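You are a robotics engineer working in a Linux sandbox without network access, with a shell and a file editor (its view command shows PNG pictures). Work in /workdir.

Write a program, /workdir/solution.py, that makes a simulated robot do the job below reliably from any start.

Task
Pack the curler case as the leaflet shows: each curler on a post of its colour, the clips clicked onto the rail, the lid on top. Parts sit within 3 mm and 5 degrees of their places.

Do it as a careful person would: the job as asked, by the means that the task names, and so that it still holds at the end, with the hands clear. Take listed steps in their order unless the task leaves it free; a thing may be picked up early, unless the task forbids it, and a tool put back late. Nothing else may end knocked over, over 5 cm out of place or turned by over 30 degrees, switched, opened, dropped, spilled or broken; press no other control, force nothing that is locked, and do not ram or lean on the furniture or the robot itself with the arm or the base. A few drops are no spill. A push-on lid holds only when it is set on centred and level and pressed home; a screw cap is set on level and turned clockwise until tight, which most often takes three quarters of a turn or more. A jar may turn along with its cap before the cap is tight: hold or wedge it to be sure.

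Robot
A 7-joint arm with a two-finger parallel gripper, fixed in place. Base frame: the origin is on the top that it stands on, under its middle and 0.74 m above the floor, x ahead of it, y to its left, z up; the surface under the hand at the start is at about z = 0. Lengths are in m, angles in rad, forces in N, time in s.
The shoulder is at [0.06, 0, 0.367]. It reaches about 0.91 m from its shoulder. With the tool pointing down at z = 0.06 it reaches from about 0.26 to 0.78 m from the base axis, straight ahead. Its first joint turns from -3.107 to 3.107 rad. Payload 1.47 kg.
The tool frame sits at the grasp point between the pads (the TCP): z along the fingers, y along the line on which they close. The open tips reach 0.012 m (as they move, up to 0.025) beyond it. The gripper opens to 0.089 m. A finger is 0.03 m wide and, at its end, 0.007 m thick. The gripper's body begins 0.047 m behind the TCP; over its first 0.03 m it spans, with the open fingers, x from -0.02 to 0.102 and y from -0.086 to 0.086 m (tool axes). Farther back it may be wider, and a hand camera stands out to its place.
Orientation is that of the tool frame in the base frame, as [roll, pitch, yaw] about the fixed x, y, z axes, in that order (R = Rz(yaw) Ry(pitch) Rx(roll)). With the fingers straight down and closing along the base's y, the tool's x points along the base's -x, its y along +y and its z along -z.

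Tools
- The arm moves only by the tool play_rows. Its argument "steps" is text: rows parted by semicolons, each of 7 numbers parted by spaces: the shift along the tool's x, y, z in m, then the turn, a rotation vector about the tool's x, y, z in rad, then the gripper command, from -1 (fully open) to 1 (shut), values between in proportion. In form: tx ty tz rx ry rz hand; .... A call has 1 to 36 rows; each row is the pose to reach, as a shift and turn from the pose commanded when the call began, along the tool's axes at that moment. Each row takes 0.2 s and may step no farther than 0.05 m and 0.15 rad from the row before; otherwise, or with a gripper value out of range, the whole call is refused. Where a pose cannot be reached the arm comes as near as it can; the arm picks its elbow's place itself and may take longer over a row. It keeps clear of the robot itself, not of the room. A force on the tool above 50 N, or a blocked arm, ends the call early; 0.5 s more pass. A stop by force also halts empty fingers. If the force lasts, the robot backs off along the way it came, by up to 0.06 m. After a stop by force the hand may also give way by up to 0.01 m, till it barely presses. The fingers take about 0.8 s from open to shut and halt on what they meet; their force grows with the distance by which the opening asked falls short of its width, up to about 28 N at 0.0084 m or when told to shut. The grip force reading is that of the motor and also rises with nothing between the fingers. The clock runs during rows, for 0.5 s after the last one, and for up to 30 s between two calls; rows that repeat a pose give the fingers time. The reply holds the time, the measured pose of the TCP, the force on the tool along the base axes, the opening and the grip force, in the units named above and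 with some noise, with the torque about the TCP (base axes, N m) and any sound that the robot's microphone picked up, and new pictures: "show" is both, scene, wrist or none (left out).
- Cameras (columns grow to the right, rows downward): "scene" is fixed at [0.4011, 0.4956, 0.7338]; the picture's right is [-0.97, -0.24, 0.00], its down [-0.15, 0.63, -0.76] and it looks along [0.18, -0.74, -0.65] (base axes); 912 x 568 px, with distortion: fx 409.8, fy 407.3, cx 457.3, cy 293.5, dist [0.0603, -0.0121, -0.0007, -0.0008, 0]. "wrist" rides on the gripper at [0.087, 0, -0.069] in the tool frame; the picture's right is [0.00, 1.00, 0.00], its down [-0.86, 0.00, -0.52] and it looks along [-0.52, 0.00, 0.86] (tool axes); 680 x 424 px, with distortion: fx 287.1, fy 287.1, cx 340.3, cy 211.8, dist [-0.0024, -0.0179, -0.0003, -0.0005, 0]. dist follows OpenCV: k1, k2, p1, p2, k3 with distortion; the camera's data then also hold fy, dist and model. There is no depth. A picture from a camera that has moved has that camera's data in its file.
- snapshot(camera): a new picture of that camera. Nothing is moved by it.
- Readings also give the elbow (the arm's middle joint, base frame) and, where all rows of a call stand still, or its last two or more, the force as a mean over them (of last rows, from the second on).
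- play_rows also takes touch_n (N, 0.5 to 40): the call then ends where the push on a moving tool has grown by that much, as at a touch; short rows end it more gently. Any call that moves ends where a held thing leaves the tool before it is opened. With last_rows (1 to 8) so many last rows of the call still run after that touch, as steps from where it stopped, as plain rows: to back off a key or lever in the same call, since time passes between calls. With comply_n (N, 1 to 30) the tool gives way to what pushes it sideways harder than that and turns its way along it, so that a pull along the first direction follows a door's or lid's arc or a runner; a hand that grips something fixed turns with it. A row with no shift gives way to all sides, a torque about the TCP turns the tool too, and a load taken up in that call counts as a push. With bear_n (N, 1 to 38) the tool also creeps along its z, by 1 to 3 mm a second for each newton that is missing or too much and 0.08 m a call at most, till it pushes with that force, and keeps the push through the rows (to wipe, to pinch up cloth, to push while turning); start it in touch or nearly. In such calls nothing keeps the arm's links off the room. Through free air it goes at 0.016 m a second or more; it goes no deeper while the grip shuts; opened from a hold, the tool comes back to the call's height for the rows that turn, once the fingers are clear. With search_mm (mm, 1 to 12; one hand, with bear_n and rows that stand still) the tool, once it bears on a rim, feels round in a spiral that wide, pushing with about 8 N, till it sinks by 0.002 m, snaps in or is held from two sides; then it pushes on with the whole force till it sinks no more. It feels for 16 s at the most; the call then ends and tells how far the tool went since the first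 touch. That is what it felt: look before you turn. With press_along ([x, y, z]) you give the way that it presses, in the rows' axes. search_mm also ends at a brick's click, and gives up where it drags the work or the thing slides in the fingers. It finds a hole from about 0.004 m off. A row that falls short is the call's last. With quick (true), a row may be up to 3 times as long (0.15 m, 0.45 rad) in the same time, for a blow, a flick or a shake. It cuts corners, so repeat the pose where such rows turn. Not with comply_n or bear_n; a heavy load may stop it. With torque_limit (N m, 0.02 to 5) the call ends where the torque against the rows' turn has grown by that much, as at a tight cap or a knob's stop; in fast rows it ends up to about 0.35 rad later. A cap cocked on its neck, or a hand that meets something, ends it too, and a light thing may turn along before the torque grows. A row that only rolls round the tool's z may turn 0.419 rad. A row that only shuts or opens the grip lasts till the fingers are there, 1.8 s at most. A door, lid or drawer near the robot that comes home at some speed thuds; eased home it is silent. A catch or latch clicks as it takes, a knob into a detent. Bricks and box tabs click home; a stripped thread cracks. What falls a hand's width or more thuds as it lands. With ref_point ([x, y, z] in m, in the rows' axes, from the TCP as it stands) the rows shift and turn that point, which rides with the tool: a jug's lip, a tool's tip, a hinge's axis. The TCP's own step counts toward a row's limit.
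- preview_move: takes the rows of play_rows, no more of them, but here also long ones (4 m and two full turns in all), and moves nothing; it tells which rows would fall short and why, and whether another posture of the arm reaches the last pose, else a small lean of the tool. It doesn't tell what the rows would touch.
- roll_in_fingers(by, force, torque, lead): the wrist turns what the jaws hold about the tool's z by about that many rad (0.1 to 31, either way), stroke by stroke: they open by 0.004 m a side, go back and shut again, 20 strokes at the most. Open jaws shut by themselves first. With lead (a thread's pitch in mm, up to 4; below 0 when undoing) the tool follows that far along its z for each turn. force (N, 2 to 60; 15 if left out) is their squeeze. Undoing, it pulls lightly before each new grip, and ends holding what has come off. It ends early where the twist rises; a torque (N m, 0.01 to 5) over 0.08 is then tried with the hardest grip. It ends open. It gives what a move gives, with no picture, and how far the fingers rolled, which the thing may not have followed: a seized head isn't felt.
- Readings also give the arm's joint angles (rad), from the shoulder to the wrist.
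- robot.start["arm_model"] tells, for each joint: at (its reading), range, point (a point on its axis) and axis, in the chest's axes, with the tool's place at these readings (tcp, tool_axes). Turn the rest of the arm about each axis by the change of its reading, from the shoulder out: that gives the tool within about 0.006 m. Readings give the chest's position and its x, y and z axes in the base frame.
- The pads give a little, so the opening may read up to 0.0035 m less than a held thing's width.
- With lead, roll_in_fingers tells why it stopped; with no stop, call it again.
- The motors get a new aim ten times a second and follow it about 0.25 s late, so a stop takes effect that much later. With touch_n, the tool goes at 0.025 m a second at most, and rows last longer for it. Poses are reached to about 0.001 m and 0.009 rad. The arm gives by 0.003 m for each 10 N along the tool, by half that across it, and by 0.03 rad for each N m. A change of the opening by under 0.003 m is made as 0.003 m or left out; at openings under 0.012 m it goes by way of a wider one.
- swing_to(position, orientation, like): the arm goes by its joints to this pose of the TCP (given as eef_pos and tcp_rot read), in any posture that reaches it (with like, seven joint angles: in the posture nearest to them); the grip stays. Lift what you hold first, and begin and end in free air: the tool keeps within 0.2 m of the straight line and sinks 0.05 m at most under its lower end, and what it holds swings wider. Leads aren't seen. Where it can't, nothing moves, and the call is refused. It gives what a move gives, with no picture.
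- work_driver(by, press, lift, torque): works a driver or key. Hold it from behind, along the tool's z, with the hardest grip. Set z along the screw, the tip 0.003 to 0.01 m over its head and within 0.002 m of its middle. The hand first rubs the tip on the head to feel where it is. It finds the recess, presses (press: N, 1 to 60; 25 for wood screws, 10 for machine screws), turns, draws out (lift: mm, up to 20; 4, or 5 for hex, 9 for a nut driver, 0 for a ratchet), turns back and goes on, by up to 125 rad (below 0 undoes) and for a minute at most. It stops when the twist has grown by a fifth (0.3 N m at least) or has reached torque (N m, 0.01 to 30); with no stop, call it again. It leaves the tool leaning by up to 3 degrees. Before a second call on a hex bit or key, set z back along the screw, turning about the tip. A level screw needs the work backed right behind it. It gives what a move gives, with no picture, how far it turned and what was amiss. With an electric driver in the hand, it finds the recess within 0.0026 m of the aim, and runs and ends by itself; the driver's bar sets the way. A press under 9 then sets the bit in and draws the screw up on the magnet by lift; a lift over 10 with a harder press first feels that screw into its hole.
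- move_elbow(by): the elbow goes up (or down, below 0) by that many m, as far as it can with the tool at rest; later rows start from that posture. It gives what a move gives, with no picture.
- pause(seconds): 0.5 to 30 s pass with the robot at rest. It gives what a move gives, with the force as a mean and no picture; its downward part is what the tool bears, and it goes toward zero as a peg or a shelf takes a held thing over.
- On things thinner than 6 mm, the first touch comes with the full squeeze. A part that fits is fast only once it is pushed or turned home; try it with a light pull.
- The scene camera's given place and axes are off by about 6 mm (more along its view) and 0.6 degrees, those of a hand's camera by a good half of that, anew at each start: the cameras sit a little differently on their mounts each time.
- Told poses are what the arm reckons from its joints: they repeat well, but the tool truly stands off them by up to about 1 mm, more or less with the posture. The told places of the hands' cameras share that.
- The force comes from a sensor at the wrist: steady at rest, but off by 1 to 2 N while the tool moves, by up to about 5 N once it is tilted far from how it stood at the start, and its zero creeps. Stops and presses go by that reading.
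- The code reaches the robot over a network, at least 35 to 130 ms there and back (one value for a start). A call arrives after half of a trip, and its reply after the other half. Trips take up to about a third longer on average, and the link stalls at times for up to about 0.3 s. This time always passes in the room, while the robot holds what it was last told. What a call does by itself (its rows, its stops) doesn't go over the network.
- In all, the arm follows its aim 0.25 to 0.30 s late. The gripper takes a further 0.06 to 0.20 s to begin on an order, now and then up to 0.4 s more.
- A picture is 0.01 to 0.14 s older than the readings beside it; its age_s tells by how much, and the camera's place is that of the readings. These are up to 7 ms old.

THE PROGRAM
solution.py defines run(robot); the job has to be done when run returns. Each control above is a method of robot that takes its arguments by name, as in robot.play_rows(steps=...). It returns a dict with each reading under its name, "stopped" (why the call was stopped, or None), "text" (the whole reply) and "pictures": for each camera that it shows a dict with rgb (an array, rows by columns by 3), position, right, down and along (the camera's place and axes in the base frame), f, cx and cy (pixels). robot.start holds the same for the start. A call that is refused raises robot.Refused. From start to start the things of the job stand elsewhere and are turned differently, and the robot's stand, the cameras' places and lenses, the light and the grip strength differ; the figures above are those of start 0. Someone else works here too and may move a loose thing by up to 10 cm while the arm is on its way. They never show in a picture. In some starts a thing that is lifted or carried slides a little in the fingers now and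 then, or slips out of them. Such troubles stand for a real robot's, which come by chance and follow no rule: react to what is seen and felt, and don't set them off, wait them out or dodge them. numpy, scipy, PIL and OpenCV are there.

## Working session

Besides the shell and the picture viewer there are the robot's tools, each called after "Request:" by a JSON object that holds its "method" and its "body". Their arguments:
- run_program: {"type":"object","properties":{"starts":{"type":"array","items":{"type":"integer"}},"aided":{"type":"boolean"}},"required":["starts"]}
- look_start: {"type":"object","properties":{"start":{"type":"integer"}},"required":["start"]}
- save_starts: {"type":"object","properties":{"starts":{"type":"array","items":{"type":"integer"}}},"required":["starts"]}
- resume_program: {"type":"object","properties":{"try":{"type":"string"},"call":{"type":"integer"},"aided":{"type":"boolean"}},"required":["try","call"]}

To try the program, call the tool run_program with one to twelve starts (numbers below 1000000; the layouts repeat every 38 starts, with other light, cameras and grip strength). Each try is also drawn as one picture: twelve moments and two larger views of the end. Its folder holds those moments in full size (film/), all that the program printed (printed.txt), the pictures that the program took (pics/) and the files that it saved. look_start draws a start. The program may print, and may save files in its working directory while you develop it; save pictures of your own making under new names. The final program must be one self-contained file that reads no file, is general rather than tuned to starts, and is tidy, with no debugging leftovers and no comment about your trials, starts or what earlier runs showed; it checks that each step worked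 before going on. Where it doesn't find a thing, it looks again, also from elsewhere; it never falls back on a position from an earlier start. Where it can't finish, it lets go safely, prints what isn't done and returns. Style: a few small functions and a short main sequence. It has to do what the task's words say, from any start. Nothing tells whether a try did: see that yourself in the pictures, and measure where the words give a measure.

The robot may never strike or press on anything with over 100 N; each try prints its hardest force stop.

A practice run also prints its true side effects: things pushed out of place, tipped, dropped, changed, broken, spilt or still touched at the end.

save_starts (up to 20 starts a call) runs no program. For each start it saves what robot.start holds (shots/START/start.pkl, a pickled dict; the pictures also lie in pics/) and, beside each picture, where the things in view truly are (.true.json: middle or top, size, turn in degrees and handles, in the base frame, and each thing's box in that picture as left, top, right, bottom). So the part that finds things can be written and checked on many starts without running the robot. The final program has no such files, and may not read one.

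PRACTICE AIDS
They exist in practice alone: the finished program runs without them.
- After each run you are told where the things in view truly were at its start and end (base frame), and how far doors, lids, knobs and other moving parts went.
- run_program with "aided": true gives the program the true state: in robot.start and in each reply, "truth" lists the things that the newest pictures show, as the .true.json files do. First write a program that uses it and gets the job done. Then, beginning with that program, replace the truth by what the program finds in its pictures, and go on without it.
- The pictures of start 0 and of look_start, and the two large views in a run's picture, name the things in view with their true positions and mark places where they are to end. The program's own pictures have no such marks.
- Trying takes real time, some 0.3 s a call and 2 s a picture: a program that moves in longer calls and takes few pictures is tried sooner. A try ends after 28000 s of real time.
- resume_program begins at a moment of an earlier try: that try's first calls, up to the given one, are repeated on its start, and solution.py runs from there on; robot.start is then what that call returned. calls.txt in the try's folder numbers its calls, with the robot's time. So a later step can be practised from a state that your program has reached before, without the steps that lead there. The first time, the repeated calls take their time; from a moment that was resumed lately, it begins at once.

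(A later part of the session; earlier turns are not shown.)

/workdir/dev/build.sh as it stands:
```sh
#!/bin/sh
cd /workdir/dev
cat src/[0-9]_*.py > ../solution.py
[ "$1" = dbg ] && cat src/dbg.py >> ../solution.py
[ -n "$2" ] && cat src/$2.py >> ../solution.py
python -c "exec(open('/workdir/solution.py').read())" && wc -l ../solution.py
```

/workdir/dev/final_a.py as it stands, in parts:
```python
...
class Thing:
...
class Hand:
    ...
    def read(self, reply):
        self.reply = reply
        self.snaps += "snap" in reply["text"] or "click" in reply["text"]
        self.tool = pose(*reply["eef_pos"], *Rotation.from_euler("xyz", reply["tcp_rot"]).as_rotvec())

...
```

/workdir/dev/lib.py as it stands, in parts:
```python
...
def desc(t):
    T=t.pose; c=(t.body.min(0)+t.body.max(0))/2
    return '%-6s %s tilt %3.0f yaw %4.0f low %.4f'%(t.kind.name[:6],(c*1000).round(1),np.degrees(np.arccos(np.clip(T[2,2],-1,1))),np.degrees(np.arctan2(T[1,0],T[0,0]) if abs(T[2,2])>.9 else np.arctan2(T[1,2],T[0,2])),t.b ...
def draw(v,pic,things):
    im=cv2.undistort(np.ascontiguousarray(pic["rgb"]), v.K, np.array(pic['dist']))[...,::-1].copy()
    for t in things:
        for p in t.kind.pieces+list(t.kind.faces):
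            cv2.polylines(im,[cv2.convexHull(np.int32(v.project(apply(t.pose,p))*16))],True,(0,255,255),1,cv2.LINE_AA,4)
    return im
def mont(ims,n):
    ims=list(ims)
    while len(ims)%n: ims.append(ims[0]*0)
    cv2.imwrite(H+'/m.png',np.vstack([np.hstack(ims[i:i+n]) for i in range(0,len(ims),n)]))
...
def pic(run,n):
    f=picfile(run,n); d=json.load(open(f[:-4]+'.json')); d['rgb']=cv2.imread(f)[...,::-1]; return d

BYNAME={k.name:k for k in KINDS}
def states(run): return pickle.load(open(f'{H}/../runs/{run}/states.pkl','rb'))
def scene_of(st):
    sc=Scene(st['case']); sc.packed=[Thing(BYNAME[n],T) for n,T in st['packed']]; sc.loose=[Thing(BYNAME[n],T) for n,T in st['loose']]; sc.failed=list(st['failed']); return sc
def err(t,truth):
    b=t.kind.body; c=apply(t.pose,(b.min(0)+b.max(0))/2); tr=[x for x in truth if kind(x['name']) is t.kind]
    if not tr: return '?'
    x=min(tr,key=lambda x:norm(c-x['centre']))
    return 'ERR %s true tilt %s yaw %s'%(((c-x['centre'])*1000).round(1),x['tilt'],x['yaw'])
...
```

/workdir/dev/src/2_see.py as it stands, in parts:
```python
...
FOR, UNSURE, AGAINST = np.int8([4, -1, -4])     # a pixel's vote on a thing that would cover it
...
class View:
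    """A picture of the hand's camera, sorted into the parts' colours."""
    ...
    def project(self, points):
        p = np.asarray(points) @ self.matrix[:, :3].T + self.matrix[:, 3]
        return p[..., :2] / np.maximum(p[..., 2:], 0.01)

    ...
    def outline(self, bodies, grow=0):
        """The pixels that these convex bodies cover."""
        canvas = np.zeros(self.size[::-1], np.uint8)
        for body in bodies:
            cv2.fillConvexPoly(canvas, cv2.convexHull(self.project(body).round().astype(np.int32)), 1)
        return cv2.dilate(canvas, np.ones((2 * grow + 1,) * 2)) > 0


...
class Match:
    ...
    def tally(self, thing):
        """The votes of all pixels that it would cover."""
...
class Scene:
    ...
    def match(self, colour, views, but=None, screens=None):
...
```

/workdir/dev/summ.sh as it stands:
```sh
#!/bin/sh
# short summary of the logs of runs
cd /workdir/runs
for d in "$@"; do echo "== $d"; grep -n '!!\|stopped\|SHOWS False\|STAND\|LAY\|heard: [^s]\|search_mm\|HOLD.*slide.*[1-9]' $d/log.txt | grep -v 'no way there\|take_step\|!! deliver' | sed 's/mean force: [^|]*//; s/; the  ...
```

Request:
{"method": "run_program", "body": {"starts": [55,56,57,58,59,60,61,62,63,64,65,66], "aided": true}}

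```text
start 55: the program ran to its end; ended at 861 s after 449 calls; force stops 0; side effects: none; picture: runs/022_start55/film.png
truly, at the start (base frame, m): large purple curler middle [0.339, 0.114, 0.045], turned 135.0 degrees; large purple curler middle [0.384, -0.033, 0.045], turned 135.0 degrees; large purple curler middle [0.285, -0.036, 0.045], turned 135.0 degrees; medium teal curler middle [0.435, 0.018, 0.045], turned 135.0 degrees; medium teal curler middle [0.288, 0.063, 0.045], turned 135.0 degrees; medium teal curler middle [0.333, -0.084, 0.045], turned 135.0 degrees; small orange curler middle [0.387, 0.066, 0.045], turned 135.0 degrees; small orange curler middle [0.336, 0.015, 0.045], turned 135.0 degrees; small orange curler middle [0.237, 0.012, 0.045], turned 135.0 degrees; curler case lid middle [0.614, -0.373, 0.06], turned 135.0 degrees; pink curler clip middle [0.778, -0.311, 0.031], turned 135.0 degrees; pink curler clip middle [0.737, -0.27, 0.031], turned 135.0 degrees; pink curler clip middle [0.696, -0.229, 0.031], turned 135.0 degrees; pink curler clip middle [0.655, -0.188, 0.031], turned 135.0 degrees; roller case leaflet middle [0.215, -0.367, 0.133], turned 127.0 degrees; curler case middle [0.474, -0.17, 0.051], turned 135.0 degrees
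truly, at the end (base frame, m): large purple curler middle [0.452, -0.216, 0.079], turned 127.0 degrees; large purple curler middle [0.487, -0.251, 0.079], turned 5.0 degrees; large purple curler middle [0.416, -0.18, 0.079], turned 112.0 degrees; medium teal curler middle [0.522, -0.216, 0.079], turned -178.0 degrees; medium teal curler middle [0.452, -0.145, 0.079], turned -180.0 degrees; medium teal curler middle [0.487, -0.18, 0.079], turned 142.0 degrees; small orange curler middle [0.555, -0.183, 0.079], turned 153.0 degrees; small orange curler middle [0.52, -0.148, 0.079], turned 150.0 degrees; small orange curler middle [0.484, -0.113, 0.079], turned -164.0 degrees; curler case lid middle [0.472, -0.169, 0.094], turned 135.0 degrees; pink curler clip middle [0.456, -0.079, 0.074], turned -45.0 degrees; pink curler clip middle [0.432, -0.103, 0.074], turned 135.0 degrees; pink curler clip middle [0.383, -0.151, 0.074], turned 135.0 degrees; pink curler clip middle [0.407, -0.127, 0.074], turned 135.0 degrees; curler case middle [0.473, -0.169, 0.051], turned 135.0 degrees; roller case work board middle [0.474, -0.17, 0.009], turned 135.0 degrees
Looking again: stopped in row 10: the held thing left the tool; the commanded pose is now the measured one
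The case is packed.

start 56: the program ran to its end; ended at 821 s after 420 calls; force stops 0; side effects: none; picture: runs/022_start56/film.png
truly, at the start (base frame, m): large purple curler middle [0.339, 0.114, 0.045], turned 135.0 degrees; large purple curler middle [0.384, -0.033, 0.045], turned 135.0 degrees; large purple curler middle [0.285, -0.036, 0.045], turned 135.0 degrees; medium teal curler middle [0.435, 0.018, 0.045], turned 135.0 degrees; medium teal curler middle [0.288, 0.063, 0.045], turned 135.0 degrees; medium teal curler middle [0.333, -0.084, 0.045], turned 135.0 degrees; small orange curler middle [0.387, 0.066, 0.045], turned 135.0 degrees; small orange curler middle [0.336, 0.015, 0.045], turned 135.0 degrees; small orange curler middle [0.237, 0.012, 0.045], turned 135.0 degrees; curler case lid middle [0.614, -0.373, 0.06], turned 135.0 degrees; pink curler clip middle [0.778, -0.311, 0.031], turned 135.0 degrees; pink curler clip middle [0.737, -0.27, 0.031], turned 135.0 degrees; pink curler clip middle [0.696, -0.229, 0.031], turned 135.0 degrees; pink curler clip middle [0.655, -0.188, 0.031], turned 135.0 degrees; curler case middle [0.474, -0.17, 0.051], turned 135.0 degrees
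truly, at the end (base frame, m): large purple curler middle [0.416, -0.18, 0.079], turned 92.0 degrees; large purple curler middle [0.487, -0.251, 0.079], turned 137.0 degrees; large purple curler middle [0.451, -0.216, 0.079], turned 102.0 degrees; medium teal curler middle [0.522, -0.216, 0.079], turned -167.0 degrees; medium teal curler middle [0.452, -0.145, 0.079], turned 172.0 degrees; medium teal curler middle [0.487, -0.181, 0.079], turned 150.0 degrees; small orange curler middle [0.555, -0.183, 0.079], turned 145.0 degrees; small orange curler middle [0.519, -0.148, 0.079], turned 148.0 degrees; small orange curler middle [0.484, -0.113, 0.079], turned -170.0 degrees; curler case lid middle [0.472, -0.169, 0.094], turned 135.0 degrees; pink curler clip middle [0.456, -0.08, 0.074], turned -45.0 degrees; pink curler clip middle [0.432, -0.104, 0.074], turned 134.0 degrees; pink curler clip middle [0.383, -0.151, 0.074], turned 135.0 degrees; pink curler clip middle [0.407, -0.127, 0.074], turned 134.0 degrees; curler case middle [0.473, -0.169, 0.051], turned 135.0 degrees; roller case work board middle [0.474, -0.17, 0.009], turned 135.0 degrees
Looking again: the purple curler is no longer where it was
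The case is packed.

start 57: the program ran to its end; ended at 741 s after 375 calls; force stops 0; side effects: none; picture: runs/022_start57/film.png
truly, at the start (base frame, m): large purple curler middle [0.339, 0.114, 0.045], turned 135.0 degrees; large purple curler middle [0.384, -0.033, 0.045], turned 135.0 degrees; large purple curler middle [0.285, -0.036, 0.045], turned 135.0 degrees; medium teal curler middle [0.435, 0.018, 0.045], turned 135.0 degrees; medium teal curler middle [0.288, 0.063, 0.045], turned 135.0 degrees; medium teal curler middle [0.333, -0.084, 0.045], turned 135.0 degrees; small orange curler middle [0.387, 0.066, 0.045], turned 135.0 degrees; small orange curler middle [0.336, 0.015, 0.045], turned 135.0 degrees; small orange curler middle [0.237, 0.012, 0.045], turned 135.0 degrees; curler case lid middle [0.614, -0.373, 0.06], turned 135.0 degrees; pink curler clip middle [0.778, -0.311, 0.031], turned 135.0 degrees; pink curler clip middle [0.737, -0.27, 0.031], turned 135.0 degrees; pink curler clip middle [0.696, -0.229, 0.031], turned 135.0 degrees; pink curler clip middle [0.655, -0.188, 0.031], turned 135.0 degrees; curler case middle [0.474, -0.17, 0.051], turned 135.0 degrees; roller case work board middle [0.474, -0.17, 0.009], turned 135.0 degrees
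truly, at the end (base frame, m): large purple curler middle [0.452, -0.216, 0.079], turned 129.0 degrees; large purple curler middle [0.487, -0.251, 0.079], turned 127.0 degrees; large purple curler middle [0.416, -0.18, 0.079], turned 101.0 degrees; medium teal curler middle [0.522, -0.216, 0.079], turned 115.0 degrees; medium teal curler middle [0.452, -0.145, 0.079], turned 171.0 degrees; medium teal curler middle [0.487, -0.18, 0.079], turned 145.0 degrees; small orange curler middle [0.555, -0.183, 0.079], turned 156.0 degrees; small orange curler middle [0.519, -0.148, 0.079], turned 151.0 degrees; small orange curler middle [0.484, -0.112, 0.079], turned -173.0 degrees; curler case lid middle [0.472, -0.169, 0.094], turned 135.0 degrees; pink curler clip middle [0.455, -0.079, 0.074], turned -45.0 degrees; pink curler clip middle [0.431, -0.103, 0.074], turned 135.0 degrees; pink curler clip middle [0.407, -0.127, 0.074], turned 135.0 degrees; pink curler clip middle [0.383, -0.152, 0.074], turned 135.0 degrees; curler case middle [0.473, -0.169, 0.051], turned 135.0 degrees; roller case work board middle [0.474, -0.17, 0.009], turned 135.0 degrees
The case is packed.

start 58: the program ran to its end; ended at 716 s after 384 calls; force stops 0; side effects: none; picture: runs/022_start58/film.png
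truly, at the start (base frame, m): large purple curler middle [0.339, 0.114, 0.045], turned 135.0 degrees; large purple curler middle [0.384, -0.033, 0.045], turned 135.0 degrees; large purple curler middle [0.285, -0.036, 0.045], turned 135.0 degrees; medium teal curler middle [0.435, 0.018, 0.045], turned 135.0 degrees; medium teal curler middle [0.288, 0.063, 0.045], turned 135.0 degrees; medium teal curler middle [0.333, -0.084, 0.045], turned 135.0 degrees; small orange curler middle [0.387, 0.066, 0.045], turned 135.0 degrees; small orange curler middle [0.336, 0.015, 0.045], turned 135.0 degrees; small orange curler middle [0.237, 0.012, 0.045], turned 135.0 degrees; curler case lid middle [0.614, -0.373, 0.06], turned 135.0 degrees; pink curler clip middle [0.778, -0.311, 0.031], turned 135.0 degrees; pink curler clip middle [0.737, -0.27, 0.031], turned 135.0 degrees; pink curler clip middle [0.696, -0.229, 0.031], turned 135.0 degrees; pink curler clip middle [0.655, -0.188, 0.031], turned 135.0 degrees; roller case leaflet middle [0.217, -0.37, 0.133], turned 126.0 degrees; curler case middle [0.474, -0.17, 0.051], turned 135.0 degrees
truly, at the end (base frame, m): large purple curler middle [0.451, -0.216, 0.079], turned 117.0 degrees; large purple curler middle [0.487, -0.252, 0.079], turned 135.0 degrees; large purple curler middle [0.416, -0.181, 0.079], turned 99.0 degrees; medium teal curler middle [0.522, -0.216, 0.079], turned 170.0 degrees; medium teal curler middle [0.451, -0.145, 0.079], turned 172.0 degrees; medium teal curler middle [0.487, -0.181, 0.079], turned 147.0 degrees; small orange curler middle [0.555, -0.183, 0.079], turned 156.0 degrees; small orange curler middle [0.519, -0.148, 0.079], turned 150.0 degrees; small orange curler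 middle [0.484, -0.113, 0.079], turned -161.0 degrees; curler case lid middle [0.472, -0.169, 0.094], turned 135.0 degrees; pink curler clip middle [0.456, -0.08, 0.074], turned -45.0 degrees; pink curler clip middle [0.431, -0.104, 0.074], turned 135.0 degrees; pink curler clip middle [0.407, -0.128, 0.074], turned 135.0 degrees; pink curler clip middle [0.383, -0.152, 0.074], turned 135.0 degrees; curler case middle [0.473, -0.169, 0.051], turned 135.0 degrees; roller case work board middle [0.474, -0.17, 0.009], turned 135.0 degrees
The case is packed.

start 59: the program ran to its end; ended at 853 s after 467 calls; force stops 0; side effects: none; picture: runs/022_start59/film.png
truly, at the start (base frame, m): large purple curler middle [0.339, 0.114, 0.045], turned 135.0 degrees; large purple curler middle [0.384, -0.033, 0.045], turned 135.0 degrees; large purple curler middle [0.285, -0.036, 0.045], turned 135.0 degrees; medium teal curler middle [0.435, 0.018, 0.045], turned 135.0 degrees; medium teal curler middle [0.288, 0.063, 0.045], turned 135.0 degrees; medium teal curler middle [0.333, -0.084, 0.045], turned 135.0 degrees; small orange curler middle [0.387, 0.066, 0.045], turned 135.0 degrees; small orange curler middle [0.336, 0.015, 0.045], turned 135.0 degrees; small orange curler middle [0.237, 0.012, 0.045], turned 135.0 degrees; curler case lid middle [0.614, -0.373, 0.06], turned 135.0 degrees; pink curler clip middle [0.778, -0.311, 0.031], turned 135.0 degrees; pink curler clip middle [0.737, -0.27, 0.031], turned 135.0 degrees; pink curler clip middle [0.696, -0.229, 0.031], turned 135.0 degrees; pink curler clip middle [0.655, -0.188, 0.031], turned 135.0 degrees; curler case middle [0.474, -0.17, 0.051], turned 135.0 degrees; roller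 case work board middle [0.474, -0.17, 0.009], turned 135.0 degrees
truly, at the end (base frame, m): large purple curler middle [0.452, -0.216, 0.079], turned 116.0 degrees; large purple curler middle [0.488, -0.251, 0.079], turned 136.0 degrees; large purple curler middle [0.417, -0.18, 0.079], turned 107.0 degrees; medium teal curler middle [0.523, -0.215, 0.079], turned 153.0 degrees; medium teal curler middle [0.452, -0.145, 0.079], turned -177.0 degrees; medium teal curler middle [0.487, -0.18, 0.079], turned 152.0 degrees; small orange curler middle [0.555, -0.183, 0.079], turned 149.0 degrees; small orange curler middle [0.519, -0.148, 0.079], turned 162.0 degrees; small orange curler middle [0.484, -0.112, 0.079], turned -164.0 degrees; curler case lid middle [0.472, -0.169, 0.094], turned 135.0 degrees; pink curler clip middle [0.455, -0.079, 0.074], turned -45.0 degrees; pink curler clip middle [0.431, -0.104, 0.074], turned 135.0 degrees; pink curler clip middle [0.407, -0.128, 0.074], turned 135.0 degrees; pink curler clip middle [0.383, -0.152, 0.074], turned 135.0 degrees; curler case middle [0.473, -0.169, 0.051], turned 135.0 degrees; roller case work board middle [0.474, -0.17, 0.009], turned 135.0 degrees
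Looking again: stopped in row 5: the held thing left the tool; the commanded pose is now the measured one
Looking again: the lid is no longer where it was
The case is packed.

start 60: the program ran to its end; ended at 727 s after 382 calls; force stops 0; side effects: none; picture: runs/022_start60/film.png
truly, at the start (base frame, m): large purple curler middle [0.339, 0.114, 0.045], turned 135.0 degrees; large purple curler middle [0.384, -0.033, 0.045], turned 135.0 degrees; large purple curler middle [0.285, -0.036, 0.045], turned 135.0 degrees; medium teal curler middle [0.435, 0.018, 0.045], turned 135.0 degrees; medium teal curler middle [0.288, 0.063, 0.045], turned 135.0 degrees; medium teal curler middle [0.333, -0.084, 0.045], turned 135.0 degrees; small orange curler middle [0.387, 0.066, 0.045], turned 135.0 degrees; small orange curler middle [0.336, 0.015, 0.045], turned 135.0 degrees; small orange curler middle [0.237, 0.012, 0.045], turned 135.0 degrees; curler case lid middle [0.614, -0.373, 0.06], turned 135.0 degrees; pink curler clip middle [0.778, -0.311, 0.031], turned 135.0 degrees; pink curler clip middle [0.737, -0.27, 0.031], turned 135.0 degrees; pink curler clip middle [0.696, -0.229, 0.031], turned 135.0 degrees; pink curler clip middle [0.655, -0.188, 0.031], turned 135.0 degrees; roller case leaflet middle [0.216, -0.375, 0.133], turned 128.0 degrees; curler case middle [0.474, -0.17, 0.051], turned 135.0 degrees
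truly, at the end (base frame, m): large purple curler middle [0.452, -0.216, 0.079], turned 128.0 degrees; large purple curler middle [0.487, -0.251, 0.079], turned 137.0 degrees; large purple curler middle [0.416, -0.18, 0.079], turned 109.0 degrees; medium teal curler middle [0.523, -0.215, 0.079], turned 76.0 degrees; medium teal curler middle [0.452, -0.145, 0.079], turned 176.0 degrees; medium teal curler middle [0.487, -0.18, 0.079], turned 142.0 degrees; small orange curler middle [0.555, -0.183, 0.079], turned 149.0 degrees; small orange curler middle [0.519, -0.148, 0.079], turned 154.0 degrees; small orange curler middle [0.484, -0.112, 0.079], turned -170.0 degrees; curler case lid middle [0.472, -0.169, 0.094], turned 135.0 degrees; pink curler clip middle [0.456, -0.079, 0.074], turned -45.0 degrees; pink curler clip middle [0.431, -0.103, 0.074], turned 135.0 degrees; pink curler clip middle [0.383, -0.152, 0.074], turned 135.0 degrees; pink curler clip middle [0.407, -0.127, 0.074], turned 135.0 degrees; curler case middle [0.473, -0.169, 0.051], turned 135.0 degrees; roller case work board middle [0.474, -0.17, 0.009], turned 135.0 degrees
The case is packed.

start 61: the program ran to its end; ended at 745 s after 387 calls; force stops 0; side effects: none; picture: runs/022_start61/film.png
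truly, at the start (base frame, m): large purple curler middle [0.339, 0.114, 0.045], turned 135.0 degrees; large purple curler middle [0.384, -0.033, 0.045], turned 135.0 degrees; large purple curler middle [0.285, -0.036, 0.045], turned 135.0 degrees; medium teal curler middle [0.435, 0.018, 0.045], turned 135.0 degrees; medium teal curler middle [0.288, 0.063, 0.045], turned 135.0 degrees; medium teal curler middle [0.333, -0.084, 0.045], turned 135.0 degrees; small orange curler middle [0.387, 0.066, 0.045], turned 135.0 degrees; small orange curler middle [0.336, 0.015, 0.045], turned 135.0 degrees; small orange curler middle [0.237, 0.012, 0.045], turned 135.0 degrees; curler case lid middle [0.614, -0.373, 0.06], turned 135.0 degrees; pink curler clip middle [0.778, -0.311, 0.031], turned 135.0 degrees; pink curler clip middle [0.737, -0.27, 0.031], turned 135.0 degrees; pink curler clip middle [0.696, -0.229, 0.031], turned 135.0 degrees; pink curler clip middle [0.655, -0.188, 0.031], turned 135.0 degrees; curler case middle [0.474, -0.17, 0.051], turned 135.0 degrees; roller case work board middle [0.474, -0.17, 0.009], turned 135.0 degrees
truly, at the end (base frame, m): large purple curler middle [0.452, -0.216, 0.079], turned -153.0 degrees; large purple curler middle [0.487, -0.251, 0.079], turned 136.0 degrees; large purple curler middle [0.417, -0.18, 0.079], turned 107.0 degrees; medium teal curler middle [0.522, -0.216, 0.079], turned 116.0 degrees; medium teal curler middle [0.452, -0.145, 0.079], turned 171.0 degrees; medium teal curler middle [0.487, -0.18, 0.079], turned 150.0 degrees; small orange curler middle [0.555, -0.183, 0.079], turned 150.0 degrees; small orange curler middle [0.52, -0.148, 0.079], turned 143.0 degrees; small orange curler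 middle [0.484, -0.113, 0.079], turned -169.0 degrees; curler case lid middle [0.473, -0.169, 0.094], turned 135.0 degrees; pink curler clip middle [0.456, -0.079, 0.074], turned -45.0 degrees; pink curler clip middle [0.431, -0.103, 0.074], turned 135.0 degrees; pink curler clip middle [0.407, -0.127, 0.074], turned 135.0 degrees; pink curler clip middle [0.383, -0.152, 0.074], turned 135.0 degrees; curler case middle [0.473, -0.169, 0.051], turned 135.0 degrees; roller case work board middle [0.474, -0.17, 0.009], turned 135.0 degrees
The case is packed.

start 62: the program ran to its end; ended at 811 s after 424 calls; force stops 0; side effects: none; picture: runs/022_start62/film.png
truly, at the start (base frame, m): large purple curler middle [0.339, 0.114, 0.045], turned 135.0 degrees; large purple curler middle [0.384, -0.033, 0.045], turned 135.0 degrees; large purple curler middle [0.285, -0.036, 0.045], turned 135.0 degrees; medium teal curler middle [0.435, 0.018, 0.045], turned 135.0 degrees; medium teal curler middle [0.288, 0.063, 0.045], turned 135.0 degrees; medium teal curler middle [0.333, -0.084, 0.045], turned 135.0 degrees; small orange curler middle [0.387, 0.066, 0.045], turned 135.0 degrees; small orange curler middle [0.336, 0.015, 0.045], turned 135.0 degrees; small orange curler middle [0.237, 0.012, 0.045], turned 135.0 degrees; curler case lid middle [0.614, -0.373, 0.06], turned 135.0 degrees; pink curler clip middle [0.778, -0.311, 0.031], turned 135.0 degrees; pink curler clip middle [0.737, -0.27, 0.031], turned 135.0 degrees; pink curler clip middle [0.696, -0.229, 0.031], turned 135.0 degrees; pink curler clip middle [0.655, -0.188, 0.031], turned 135.0 degrees; curler case middle [0.474, -0.17, 0.051], turned 135.0 degrees; roller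 case work board middle [0.474, -0.17, 0.009], turned 135.0 degrees
truly, at the end (base frame, m): large purple curler middle [0.451, -0.216, 0.079], turned 120.0 degrees; large purple curler middle [0.487, -0.251, 0.079], turned 124.0 degrees; large purple curler middle [0.416, -0.18, 0.079], turned 112.0 degrees; medium teal curler middle [0.522, -0.216, 0.079], turned -172.0 degrees; medium teal curler middle [0.451, -0.145, 0.079], turned -180.0 degrees; medium teal curler middle [0.487, -0.18, 0.079], turned 147.0 degrees; small orange curler middle [0.555, -0.183, 0.079], turned 147.0 degrees; small orange curler middle [0.519, -0.148, 0.079], turned 153.0 degrees; small orange curler middle [0.484, -0.113, 0.079], turned -164.0 degrees; curler case lid middle [0.472, -0.169, 0.094], turned 135.0 degrees; pink curler clip middle [0.456, -0.08, 0.074], turned -45.0 degrees; pink curler clip middle [0.431, -0.104, 0.074], turned 135.0 degrees; pink curler clip middle [0.407, -0.128, 0.074], turned 135.0 degrees; pink curler clip middle [0.383, -0.152, 0.074], turned 135.0 degrees; curler case middle [0.473, -0.169, 0.051], turned 135.0 degrees; roller case work board middle [0.474, -0.17, 0.009], turned 135.0 degrees
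Looking again: the lid is no longer where it was
The case is packed.

start 63: the program ran to its end; ended at 832 s after 422 calls; force stops 0; side effects: none; picture: runs/022_start63/film.png
truly, at the start (base frame, m): large purple curler middle [0.339, 0.114, 0.045], turned 135.0 degrees; large purple curler middle [0.384, -0.033, 0.045], turned 135.0 degrees; large purple curler middle [0.285, -0.036, 0.045], turned 135.0 degrees; medium teal curler middle [0.435, 0.018, 0.045], turned 135.0 degrees; medium teal curler middle [0.288, 0.063, 0.045], turned 135.0 degrees; medium teal curler middle [0.333, -0.084, 0.045], turned 135.0 degrees; small orange curler middle [0.387, 0.066, 0.045], turned 135.0 degrees; small orange curler middle [0.336, 0.015, 0.045], turned 135.0 degrees; small orange curler middle [0.237, 0.012, 0.045], turned 135.0 degrees; curler case lid middle [0.614, -0.373, 0.06], turned 135.0 degrees; pink curler clip middle [0.778, -0.311, 0.031], turned 135.0 degrees; pink curler clip middle [0.737, -0.27, 0.031], turned 135.0 degrees; pink curler clip middle [0.696, -0.229, 0.031], turned 135.0 degrees; pink curler clip middle [0.655, -0.188, 0.031], turned 135.0 degrees; curler case middle [0.474, -0.17, 0.051], turned 135.0 degrees; roller case work board middle [0.474, -0.17, 0.009], turned 135.0 degrees
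truly, at the end (base frame, m): large purple curler middle [0.451, -0.216, 0.079], turned 126.0 degrees; large purple curler middle [0.487, -0.251, 0.079], turned 138.0 degrees; large purple curler middle [0.416, -0.181, 0.079], turned 105.0 degrees; medium teal curler middle [0.522, -0.216, 0.079], turned 158.0 degrees; medium teal curler middle [0.451, -0.145, 0.079], turned 176.0 degrees; medium teal curler middle [0.487, -0.181, 0.079], turned 147.0 degrees; small orange curler middle [0.555, -0.183, 0.079], turned 146.0 degrees; small orange curler middle [0.519, -0.148, 0.079], turned 150.0 degrees; small orange curler middle [0.484, -0.113, 0.079], turned -171.0 degrees; curler case lid middle [0.472, -0.169, 0.094], turned 135.0 degrees; pink curler clip middle [0.455, -0.08, 0.074], turned 135.0 degrees; pink curler clip middle [0.431, -0.104, 0.074], turned 135.0 degrees; pink curler clip middle [0.383, -0.152, 0.074], turned 135.0 degrees; pink curler clip middle [0.407, -0.128, 0.074], turned 135.0 degrees; curler case middle [0.473, -0.169, 0.051], turned 135.0 degrees; roller case work board middle [0.474, -0.17, 0.009], turned 135.0 degrees
Looking again: the clip is askew in the jaws
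The case is packed.

start 64: the program ran to its end; ended at 747 s after 388 calls; force stops 0; side effects: none; picture: runs/022_start64/film.png
truly, at the start (base frame, m): large purple curler middle [0.339, 0.114, 0.045], turned 135.0 degrees; large purple curler middle [0.384, -0.033, 0.045], turned 135.0 degrees; large purple curler middle [0.285, -0.036, 0.045], turned 135.0 degrees; medium teal curler middle [0.435, 0.018, 0.045], turned 135.0 degrees; medium teal curler middle [0.288, 0.063, 0.045], turned 135.0 degrees; medium teal curler middle [0.333, -0.084, 0.045], turned 135.0 degrees; small orange curler middle [0.387, 0.066, 0.045], turned 135.0 degrees; small orange curler middle [0.336, 0.015, 0.045], turned 135.0 degrees; small orange curler middle [0.237, 0.012, 0.045], turned 135.0 degrees; curler case lid middle [0.614, -0.373, 0.06], turned 135.0 degrees; pink curler clip middle [0.778, -0.311, 0.031], turned 135.0 degrees; pink curler clip middle [0.737, -0.27, 0.031], turned 135.0 degrees; pink curler clip middle [0.696, -0.229, 0.031], turned 135.0 degrees; pink curler clip middle [0.655, -0.188, 0.031], turned 135.0 degrees; roller case leaflet middle [0.265, -0.379, 0.133], turned 129.0 degrees; curler case middle [0.474, -0.17, 0.051], turned 135.0 degrees
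truly, at the end (base frame, m): large purple curler middle [0.451, -0.216, 0.079], turned 120.0 degrees; large purple curler middle [0.487, -0.251, 0.079], turned 126.0 degrees; large purple curler middle [0.416, -0.181, 0.079], turned 103.0 degrees; medium teal curler middle [0.522, -0.216, 0.079], turned -169.0 degrees; medium teal curler middle [0.451, -0.145, 0.079], turned 175.0 degrees; medium teal curler middle [0.487, -0.181, 0.079], turned 146.0 degrees; small orange curler middle [0.554, -0.184, 0.079], turned 150.0 degrees; small orange curler middle [0.519, -0.148, 0.079], turned 154.0 degrees; small orange curler middle [0.484, -0.113, 0.079], turned -176.0 degrees; curler case lid middle [0.472, -0.169, 0.094], turned 135.0 degrees; pink curler clip middle [0.455, -0.08, 0.074], turned -44.0 degrees; pink curler clip middle [0.431, -0.104, 0.074], turned 135.0 degrees; pink curler clip middle [0.383, -0.152, 0.074], turned 135.0 degrees; pink curler clip middle [0.407, -0.128, 0.074], turned 135.0 degrees; curler case middle [0.473, -0.169, 0.051], turned 135.0 degrees; roller case work board middle [0.474, -0.17, 0.009], turned 135.0 degrees
The case is packed.

start 65: the program ran to its end; ended at 728 s after 386 calls; force stops 0; side effects: none; picture: runs/022_start65/film.png
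truly, at the start (base frame, m): large purple curler middle [0.339, 0.114, 0.045], turned 135.0 degrees; large purple curler middle [0.384, -0.033, 0.045], turned 135.0 degrees; large purple curler middle [0.285, -0.036, 0.045], turned 135.0 degrees; medium teal curler middle [0.435, 0.018, 0.045], turned 135.0 degrees; medium teal curler middle [0.288, 0.063, 0.045], turned 135.0 degrees; medium teal curler middle [0.333, -0.084, 0.045], turned 135.0 degrees; small orange curler middle [0.387, 0.066, 0.045], turned 135.0 degrees; small orange curler middle [0.336, 0.015, 0.045], turned 135.0 degrees; small orange curler middle [0.237, 0.012, 0.045], turned 135.0 degrees; curler case lid middle [0.614, -0.373, 0.06], turned 135.0 degrees; pink curler clip middle [0.778, -0.311, 0.031], turned 135.0 degrees; pink curler clip middle [0.737, -0.27, 0.031], turned 135.0 degrees; pink curler clip middle [0.696, -0.229, 0.031], turned 135.0 degrees; pink curler clip middle [0.655, -0.188, 0.031], turned 135.0 degrees; curler case middle [0.474, -0.17, 0.051], turned 135.0 degrees; roller case work board middle [0.474, -0.17, 0.009], turned 135.0 degrees
truly, at the end (base frame, m): large purple curler middle [0.451, -0.216, 0.079], turned -154.0 degrees; large purple curler middle [0.487, -0.251, 0.079], turned 122.0 degrees; large purple curler middle [0.416, -0.181, 0.079], turned 83.0 degrees; medium teal curler middle [0.522, -0.216, 0.079], turned 148.0 degrees; medium teal curler middle [0.451, -0.145, 0.079], turned -178.0 degrees; medium teal curler middle [0.487, -0.181, 0.079], turned 152.0 degrees; small orange curler middle [0.555, -0.183, 0.079], turned 148.0 degrees; small orange curler middle [0.519, -0.148, 0.079], turned 145.0 degrees; small orange curler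 middle [0.484, -0.113, 0.079], turned -165.0 degrees; curler case lid middle [0.472, -0.169, 0.094], turned 135.0 degrees; pink curler clip middle [0.455, -0.08, 0.074], turned -45.0 degrees; pink curler clip middle [0.431, -0.104, 0.074], turned 134.0 degrees; pink curler clip middle [0.383, -0.152, 0.074], turned 135.0 degrees; pink curler clip middle [0.407, -0.128, 0.074], turned 135.0 degrees; curler case middle [0.473, -0.169, 0.051], turned 135.0 degrees; roller case work board middle [0.474, -0.17, 0.009], turned 135.0 degrees
The case is packed.

start 66: the program ran to its end; ended at 730 s after 385 calls; force stops 0; side effects: none; picture: runs/022_start66/film.png
truly, at the start (base frame, m): large purple curler middle [0.339, 0.114, 0.045], turned 135.0 degrees; large purple curler middle [0.384, -0.033, 0.045], turned 135.0 degrees; large purple curler middle [0.285, -0.036, 0.045], turned 135.0 degrees; medium teal curler middle [0.435, 0.018, 0.045], turned 135.0 degrees; medium teal curler middle [0.288, 0.063, 0.045], turned 135.0 degrees; medium teal curler middle [0.333, -0.084, 0.045], turned 135.0 degrees; small orange curler middle [0.387, 0.066, 0.045], turned 135.0 degrees; small orange curler middle [0.336, 0.015, 0.045], turned 135.0 degrees; small orange curler middle [0.237, 0.012, 0.045], turned 135.0 degrees; curler case lid middle [0.614, -0.373, 0.06], turned 135.0 degrees; pink curler clip middle [0.778, -0.311, 0.031], turned 135.0 degrees; pink curler clip middle [0.737, -0.27, 0.031], turned 135.0 degrees; pink curler clip middle [0.696, -0.229, 0.031], turned 135.0 degrees; pink curler clip middle [0.655, -0.188, 0.031], turned 135.0 degrees; roller case leaflet middle [0.298, -0.438, 0.133], turned 129.0 degrees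; curler case middle [0.474, -0.17, 0.051], turned 135.0 degrees
truly, at the end (base frame, m): large purple curler middle [0.452, -0.216, 0.079], turned 120.0 degrees; large purple curler middle [0.487, -0.251, 0.079], turned 131.0 degrees; large purple curler middle [0.416, -0.18, 0.079], turned 105.0 degrees; medium teal curler middle [0.523, -0.215, 0.079], turned -166.0 degrees; medium teal curler middle [0.452, -0.145, 0.079], turned 173.0 degrees; medium teal curler middle [0.487, -0.18, 0.079], turned 153.0 degrees; small orange curler middle [0.555, -0.183, 0.079], turned 151.0 degrees; small orange curler middle [0.519, -0.148, 0.079], turned 139.0 degrees; small orange curler middle [0.484, -0.112, 0.079], turned -174.0 degrees; curler case lid middle [0.472, -0.169, 0.094], turned 135.0 degrees; pink curler clip middle [0.455, -0.079, 0.074], turned -45.0 degrees; pink curler clip middle [0.431, -0.103, 0.074], turned 135.0 degrees; pink curler clip middle [0.407, -0.127, 0.074], turned 135.0 degrees; pink curler clip middle [0.383, -0.151, 0.074], turned 135.0 degrees; curler case middle [0.473, -0.169, 0.051], turned 135.0 degrees; roller case work board middle [0.474, -0.169, 0.009], turned 135.0 degrees
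The case is packed.
```

```bash
cd /workdir; dev/summ.sh $(cd runs; ls -d 022_*) | cut -c1-190; grep -n -B12 -A12 'askew' runs/022_start63/log.txt | head -40 | cut -c1-200
```

```text
== 022_start55
139:    c103 t199 r11  [ 488.8 -252.5  186.6] F [-0.3, 0.2, -0.2] gap 0.0 stopped in row 10: the held thing left the tool
200:     [ 466. -247.  119.] hd 76 p 26 r 7 -> [384. -24.  86.] hd 30 p -45 r 0 STAND
495:  HOLD clip   [ 383.7 -151.8  143.3] tilt 0.4 yaw -44.8  ERR [-0.3  0.2 -0.7] true tilt 0 yaw 135.0 slide [ 0.  0. -3.  0.  0.  0.]
== 022_start56
159:!! recheck Trouble: the purple curler is no longer where it was
160:!! pick_up Trouble: the purple curler is no longer where it was
577:    c407 t799 r5 {'bear_n': 9, 'search_mm': 5} [ 473.2 -168.8  151.6] F [0.2, -0.6, -2.4] gap 0.0141 | the tool went since the first touch: [0.0004, 0.0013, -0.0032] | stopped in row 5: 
== 022_start57
== 022_start58
== 022_start59
273:  HOLD teal c [ 452.6 -144.8  155.9] tilt 0.1 yaw 75.2  ERR [-0.4 -0.8 -0.1] true tilt 1 yaw -177.0 slide [-0.  -0.  -3.7  0.   0.   0. ]
324:    c239 t437 r11  [447.7 -56.2 189.1] F [-0.3, 0.0, 0.1] gap 0.0 heard: thud | stopped in row 5: the held thing left the tool
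562:!! recheck Trouble: the lid is no longer where it was
563:!! pick_up Trouble: the lid is no longer where it was
== 022_start60
429:  HOLD clip   [ 432.3 -103.   140.1] tilt 0.4 yaw -45.0  ERR [-0.7  1.   0.1] true tilt 0 yaw 135.0 slide [-0.   0.  -5.7 -0.  -0.  -0. ]
== 022_start61
== 022_start62
497:!! recheck Trouble: the lid is no longer where it was
498:!! pick_up Trouble: the lid is no longer where it was
== 022_start63
438:!! check_hold Trouble: the clip is askew in the jaws
439:!! seat Trouble: the clip is askew in the jaws
555:  HOLD lid    [ 471.8 -170.8  169.1] tilt 0.4 yaw -44.6  ERR [ 1.8 -1.8  0.1] true tilt 0 yaw 135.0 slide [ 0. -0. -6. -0.  0.  0.]
== 022_start64
== 022_start65
== 022_start66
426-    c309 t601 r3 {'touch_n': 6} [ 771.9 -303.9   88. ] F [-0.5, 1.1, -0.5] gap 0.0265 j [ 0.29  0.96 -0.61  0.68 -2.44] mean force: [-0.32, 0.88, -0.6]
427-    c310 t603 r3 {'touch_n': 6} [ 771.7 -305.    65.2] F [-0.1, 1.2, -0.8] gap 0.0265 j [ 0.27  0.93 -0.62  0.64 -2.43] mean force: [-0.2, 0.96, -0.75]
428-    c311 t605 r1  [ 771.7 -305.    65.3] F [-0.3, 0.9, -0.7] gap 0.0179 j [ 0.27  0.93 -0.62  0.64 -2.43] mean force: [-0.15, 0.96, -0.61]
429-    c312 t607 r7 {'touch_n': 4.5} [ 771.4 -304.5   73.1] F [-0.2, 1.0, -1.1] gap 0.0179 j [ 0.28  0.95 -0.62  0.65 -2.43] mean force: [-0.25, 0.86, -0.94]
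430-    c313 t609 r10  [ 771.7 -304.6  180.7] F [-0.4, 1.1, -0.8] gap 0.0179 j [ 0.33  1.02 -0.58  0.79 -2.48] mean force: [-0.32, 1.07, -0.75]
431-    c314 t614 r22  [ 558.3 -138.3  181.2] F [0.0, -0.3, -0.2] gap 0.0179 j [ 0.14  1.88  0.06  0.96 -0.48] 
432-    c315 t617 r11  [462.4 -87.4 180.9] F [0.8, -0.7, 0.1] gap 0.0179 j [0.03 2.1  0.19 1.11 0.37] mean force: [0.62, -0.6, -0.03]
433-  look 76
434-  HOLD clip   [456.  -81.2 146.8] tilt 0.3 yaw -44.9  ERR [ 0.  -0.2  0.8] true tilt 1 yaw -44.0 slide [-0. -0.  0. -0.  0.  0.]
435-    c317 t620 r4 {'touch_n': 6} [462.6 -87.  133.3] F [0.7, -0.7, 0.4] gap 0.0179 j [0.07 2.13 0.18 0.99 0.36] mean force: [0.62, -0.6, 0.14]
436-    c318 t625 r18 {'bear_n': 9, 'comply_n': 2} [462.8 -87.  112.1] F [-0.4, 0.8, 9.5] gap 0.0179 j [0.07 2.13 0.19 0.94 0.35] mean force: [-0.4, 0.4, 6.24]
437-  look 77
438:!! check_hold Trouble: the clip is askew in the jaws
439:!! seat Trouble: the clip is askew in the jaws
440-    c320 t627 r6 {'bear_n': 1, 'comply_n': 2} [462.3 -87.  112.4] F [2.4, -0.1, 2.5] gap 0.0179 j [0.07 2.13 0.19 0.93 0.35] mean force: [2.2, 0.0, 2.35]
441-    c321 t629 r7  [461.5 -86.3 179.9] F [0.4, -0.6, -0.1] gap 0.0179 j [0.06 2.11 0.18 1.1  0.38] mean force: [0.55, -0.57, 0.04]
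442-    c322 t634 r22  [ 688.5 -228.9  179.3] F [-0.1, 0.3, -0.3] gap 0.0179 j [ 0.27  1.47 -0.31  0.81 -1.58] 
443-    c323 t637 r11  [ 772.  -305.5  179.6] F [-0.4, 0.9, -0.8] gap 0.0179 j [ 0.31  1.   -0.58  0.81 -2.43] mean force: [0.02, 0.79, -0.51]
444-    c324 t642 r6 {'touch_n': 6} [ 771.6 -305.1   71. ] F [-0.3, 1.2, -0.6] gap 0.0179 j [ 0.25  0.93 -0.61  0.66 -2.39] mean force: [-0.14, 0.98, -0.47]
445-    c325 t644 r8 {'bear_n': 3, 'comply_n': 2} [ 772.  -305.4   68.3] F [-0.9, 1.5, 2.5] gap 0.0179 j [ 0.25  0.92 -0.61  0.66 -2.39] mean force: [-1.44, 1.44, 2.42]
446:!! deliver Trouble: the clip is askew in the jaws
447-    c326 t646 r6 {'bear_n': 1, 'comply_n': 1.5} [ 771.5 -305.3   68.3] F [1.6, 0.6, 1.9] gap 0.0179 j [ 0.25  0.93 -0.62  0.66 -2.38] mean force: [0.78, 0.84, 1.72]
448-    c327 t647 r1  [ 771.5 -305.5   67.4] F [-0.2, 0.8, -0.6] gap 0.026 j [ 0.26  0.92 -0.61  0.67 -2.39] mean force: [0.21, 0.87, 0.11]
449-    c328 t649 r6  [ 771.2 -305.    97.1] F [-0.1, 0.7, -0.8] gap 0.026 j [ 0.27  0.96 -0.6   0.7  -2.4 ] mean force: [-0.22, 0.92, -0.53]
450-    c329 t651 r4  [ 772.  -305.6  155.7] F [-0.3, 0.8, -0.4] gap 0.026 j [ 0.29  1.   -0.58  0.77 -2.42] mean force: [-0.39, 0.98, -0.45]
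451:!! take_step Trouble: the clip is askew in the jaws
452-    c330 t652 r1  [ 772.  -305.5  155.4] F [-0.2, 0.7, -0.6] gap 0.0888 j [ 0.29  1.   -0.58  0.77 -2.42] mean force: [-0.19, 0.92, -0.58]
453-    c331 t657 r22  [ 712.4 -298.2  212.1] F [-0.3, 0.7, -0.3] gap 0.0888 j [-0.12  1.03 -0.09  1.07 -0.1 ] 
454-    c332 t662 r20  [ 664.7 -291.1  257.4] F [0.1, 0.0, 0.1] gap 0.0888 j [-0.48  0.9   0.2   1.42  1.85] mean force: [0.26, -0.32, -0.12]
455-    c333 t664 swing  [ 664.9 -291.   297.4] F [0.4, -0.3, 0.0] gap 0.0888 j [ 0.01  0.76 -0.19  1.55  1.99] 
456-    c334 t665 r4  [ 664.9 -290.9  257.1] F [0.1, -0.2, 0.2] gap 0.0888 j [ 0.    0.9  -0.19  1.42  2.  ] mean force: [0.47, -0.07, -0.09]
457-  look 78
458-    c336 t668 r10  [ 509.5 -135.3  258.3] F [0.2, -0.1, 0.1] gap 0.0888 j [ 0.03  2.05 -0.2   1.06  2.25] mean force: [-0.12, 0.14, 0.03]
459-  look 79
460-    c338 t671 r10  [353.9  20.  257.5] F [0.3, -0.2, 0.0] gap 0.0888 j [ 0.23  2.61 -0.04  1.08  2.5 ] mean force: [0.01, 0.04, -0.05]
461-  look 80
462-    c340 t676 r22  [307.3 -32.6 257.2] F [0.0, 0.1, -0.3] gap 0.0888 j [-0.42  2.88 -0.27  1.03  0.25] 
463-    c341 t679 r12  [284.5 -49.9 257.1] F [-0.1, -0.2, -0.4] gap 0.0888 j [-0.69  2.97 -0.52  1.13 -0.68] mean force: [-0.04, -0.09, -0.43]
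```

```bash
cd /workdir/dev; cat > t_63.py <<'E'
exec(open('lib.py').read())
RUN='022_start63'; S,T=states(RUN)
ims=[]
for name,st in S:
    if name=='check_hold' and st['look'] in (75,76):
        n=st['look']+1; sc=scene_of(st); p=pic(RUN,n); v=View(p,st['mount']); k=BYNAME[st['thing'][0]]
        t=[x for x in sc.loose if np.allclose(x.pose,st['thing'][1])][0]; seen=Thing(k,st['tool']@st['held'])
        m=sc.match('pink',[v],but=t,screens=[seen.coloured]); vv=m.tally(seen)
        print(n,desc(seen),err(seen,T[n]),(vv>0).sum(),(vv==AGAINST).sum(),len(vv))
        im=draw(v,p,[seen]); o=im.copy(); o[v.masks['pink']]=(0,255,0); c=v.project(seen.middle).astype(int); w=(slice(c[1]-70,c[1]+70),slice(c[0]-70,c[0]+70))
        raw=draw(v,p,[])
        ims+=[cv2.resize(x[w],None,fx=3,fy=3) for x in (raw,im,o)]
        rgb=raw[...,::-1][v.outline([seen.coloured])].astype(float); print(np.percentile(rgb,[25,50,75],axis=0))
mont(ims,3)
E
python t_63.py; grep -n 'SEAT\|bear_n.: 9' ../runs/022_start63/log.txt | sed -n 18,30p | cut -c1-150
```

```text
76 clip   [456.  -81.2 146.8] tilt   0 yaw  -45 low 0.1282 ERR [ 0.  -0.2  0.8] true tilt 1 yaw -44.0 4442 9 4905
[[ 91.  54.  69.]
 [135.  80. 101.]
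 [152.  89. 116.]]
77 clip   [456.4 -80.7  78. ] tilt   0 yaw  -45 low 0.0594 ERR [ 0.5 -0.7  3. ] true tilt 3 yaw -45.0 10 0 4908
[[120.  72.  33.]
 [137.  80.  39.]
 [162.  93.  71.]]
329:  SEAT off [ 0.5  0.1 -0.4 -7.2  3.  -1.3]
356:    c256 t500 r18 {'bear_n': 9, 'comply_n': 2} [ 384.9 -153.2  107.7] F [-0.7, 0.3, 9.0] gap 0.0179 j [-0.02  2.65  0.01  0.36  0.34] mean force: 
360:  SEAT off [ 0.6  0.5 -1.2  1.6 -4.   1. ]
382:    c276 t538 r17 {'bear_n': 9, 'comply_n': 2} [ 409.1 -129.4  108.6] F [-1.2, 1.6, 9.0] gap 0.0179 j [-0.04  2.6   0.04  0.38  0.4 ] mean force: 
386:  SEAT off [-0.4  0.3 -0.8  5.6 -7.   3. ]
408:    c296 t577 r17 {'bear_n': 9, 'comply_n': 2} [ 430.2 -102.3  108.7] F [-0.7, 0.9, 8.5] gap 0.0179 j [-0.16  2.66 -0.23  0.2   0.74] mean force: 
411:  SEAT off [-0.2  0.4 -1.   3.5 -5.  -3.5]
436:    c318 t625 r18 {'bear_n': 9, 'comply_n': 2} [462.8 -87.  112.1] F [-0.4, 0.8, 9.5] gap 0.0179 j [0.07 2.13 0.19 0.94 0.35] mean force: [-0.4, 0
515:    c381 t757 r18 {'bear_n': 9, 'comply_n': 2} [449.9 -73.8 108.6] F [-0.8, 0.8, 8.7] gap 0.0179 j [-0.03  2.57 -1.51  0.19  2.  ] mean force: [-1
519:  SEAT off [  0.2   0.5  -0.9   6.1 -19.    0.5]
558:    c408 t809 r14 {'bear_n': 9, 'comply_n': 2} [ 473.8 -171.1  157.1] F [-0.6, 0.4, 4.9] gap 0.014 j [-0.32  2.32  0.12  0.61  0.3 ] mean force: [
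560:  SEAT off [ 0.8  1.1 -0.9  1.6 18.   1. ]
```

View /workdir/dev/m.png

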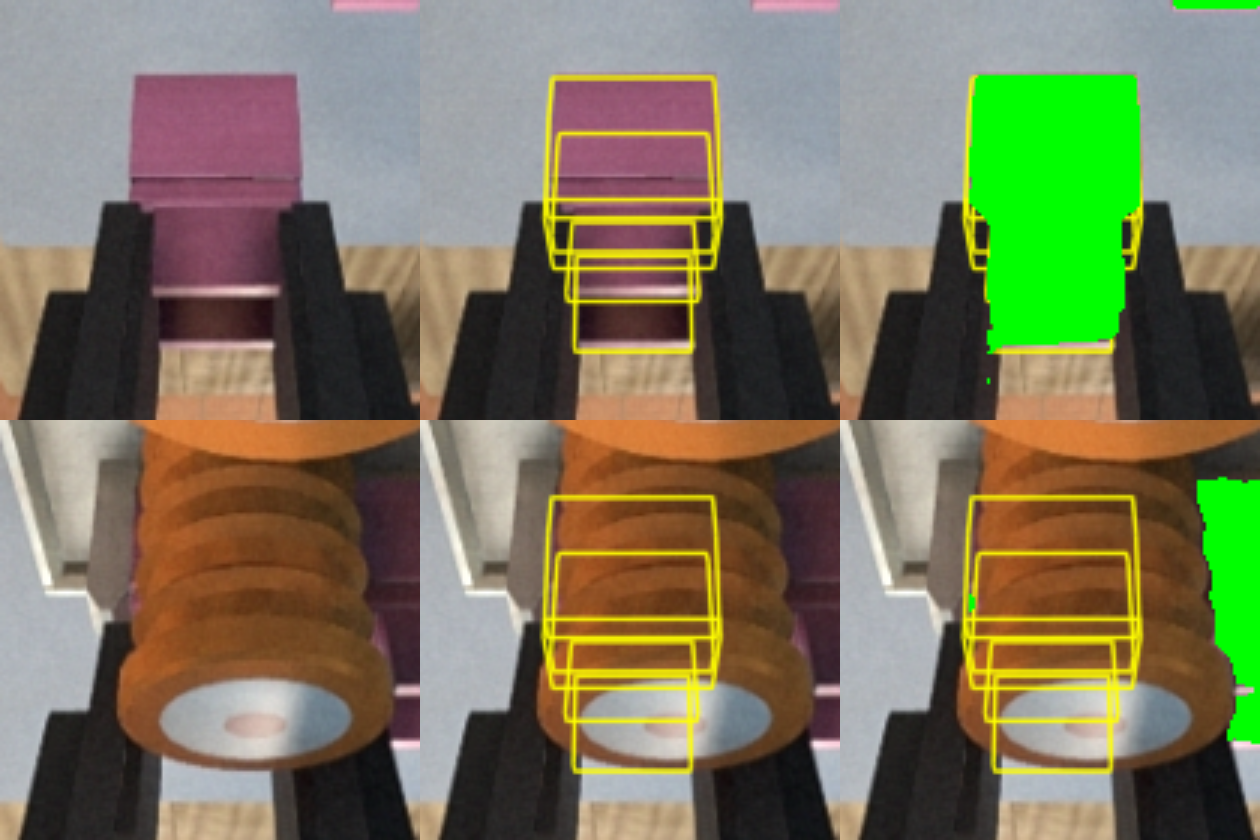

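```bash
cd /workdir; dev/build.sh; cp solution.py dev/final_b.py; diff dev/final_a.py solution.py; grep -n -i 'truth\|pickle\|open(\|debug\|start [0-9]\|runs/' solution.py; awk 'length>120' solution.py | wc -l
```

```text
1156 ../solution.py
519c519
<             screens = [apply(self.case, body) for body in CASE_BODIES] + [t.body for t in others if t.kind is LID]
---
>             screens = [apply(self.case, body) for body in CASE_BODIES] + [thing.body for thing in others]
0
```

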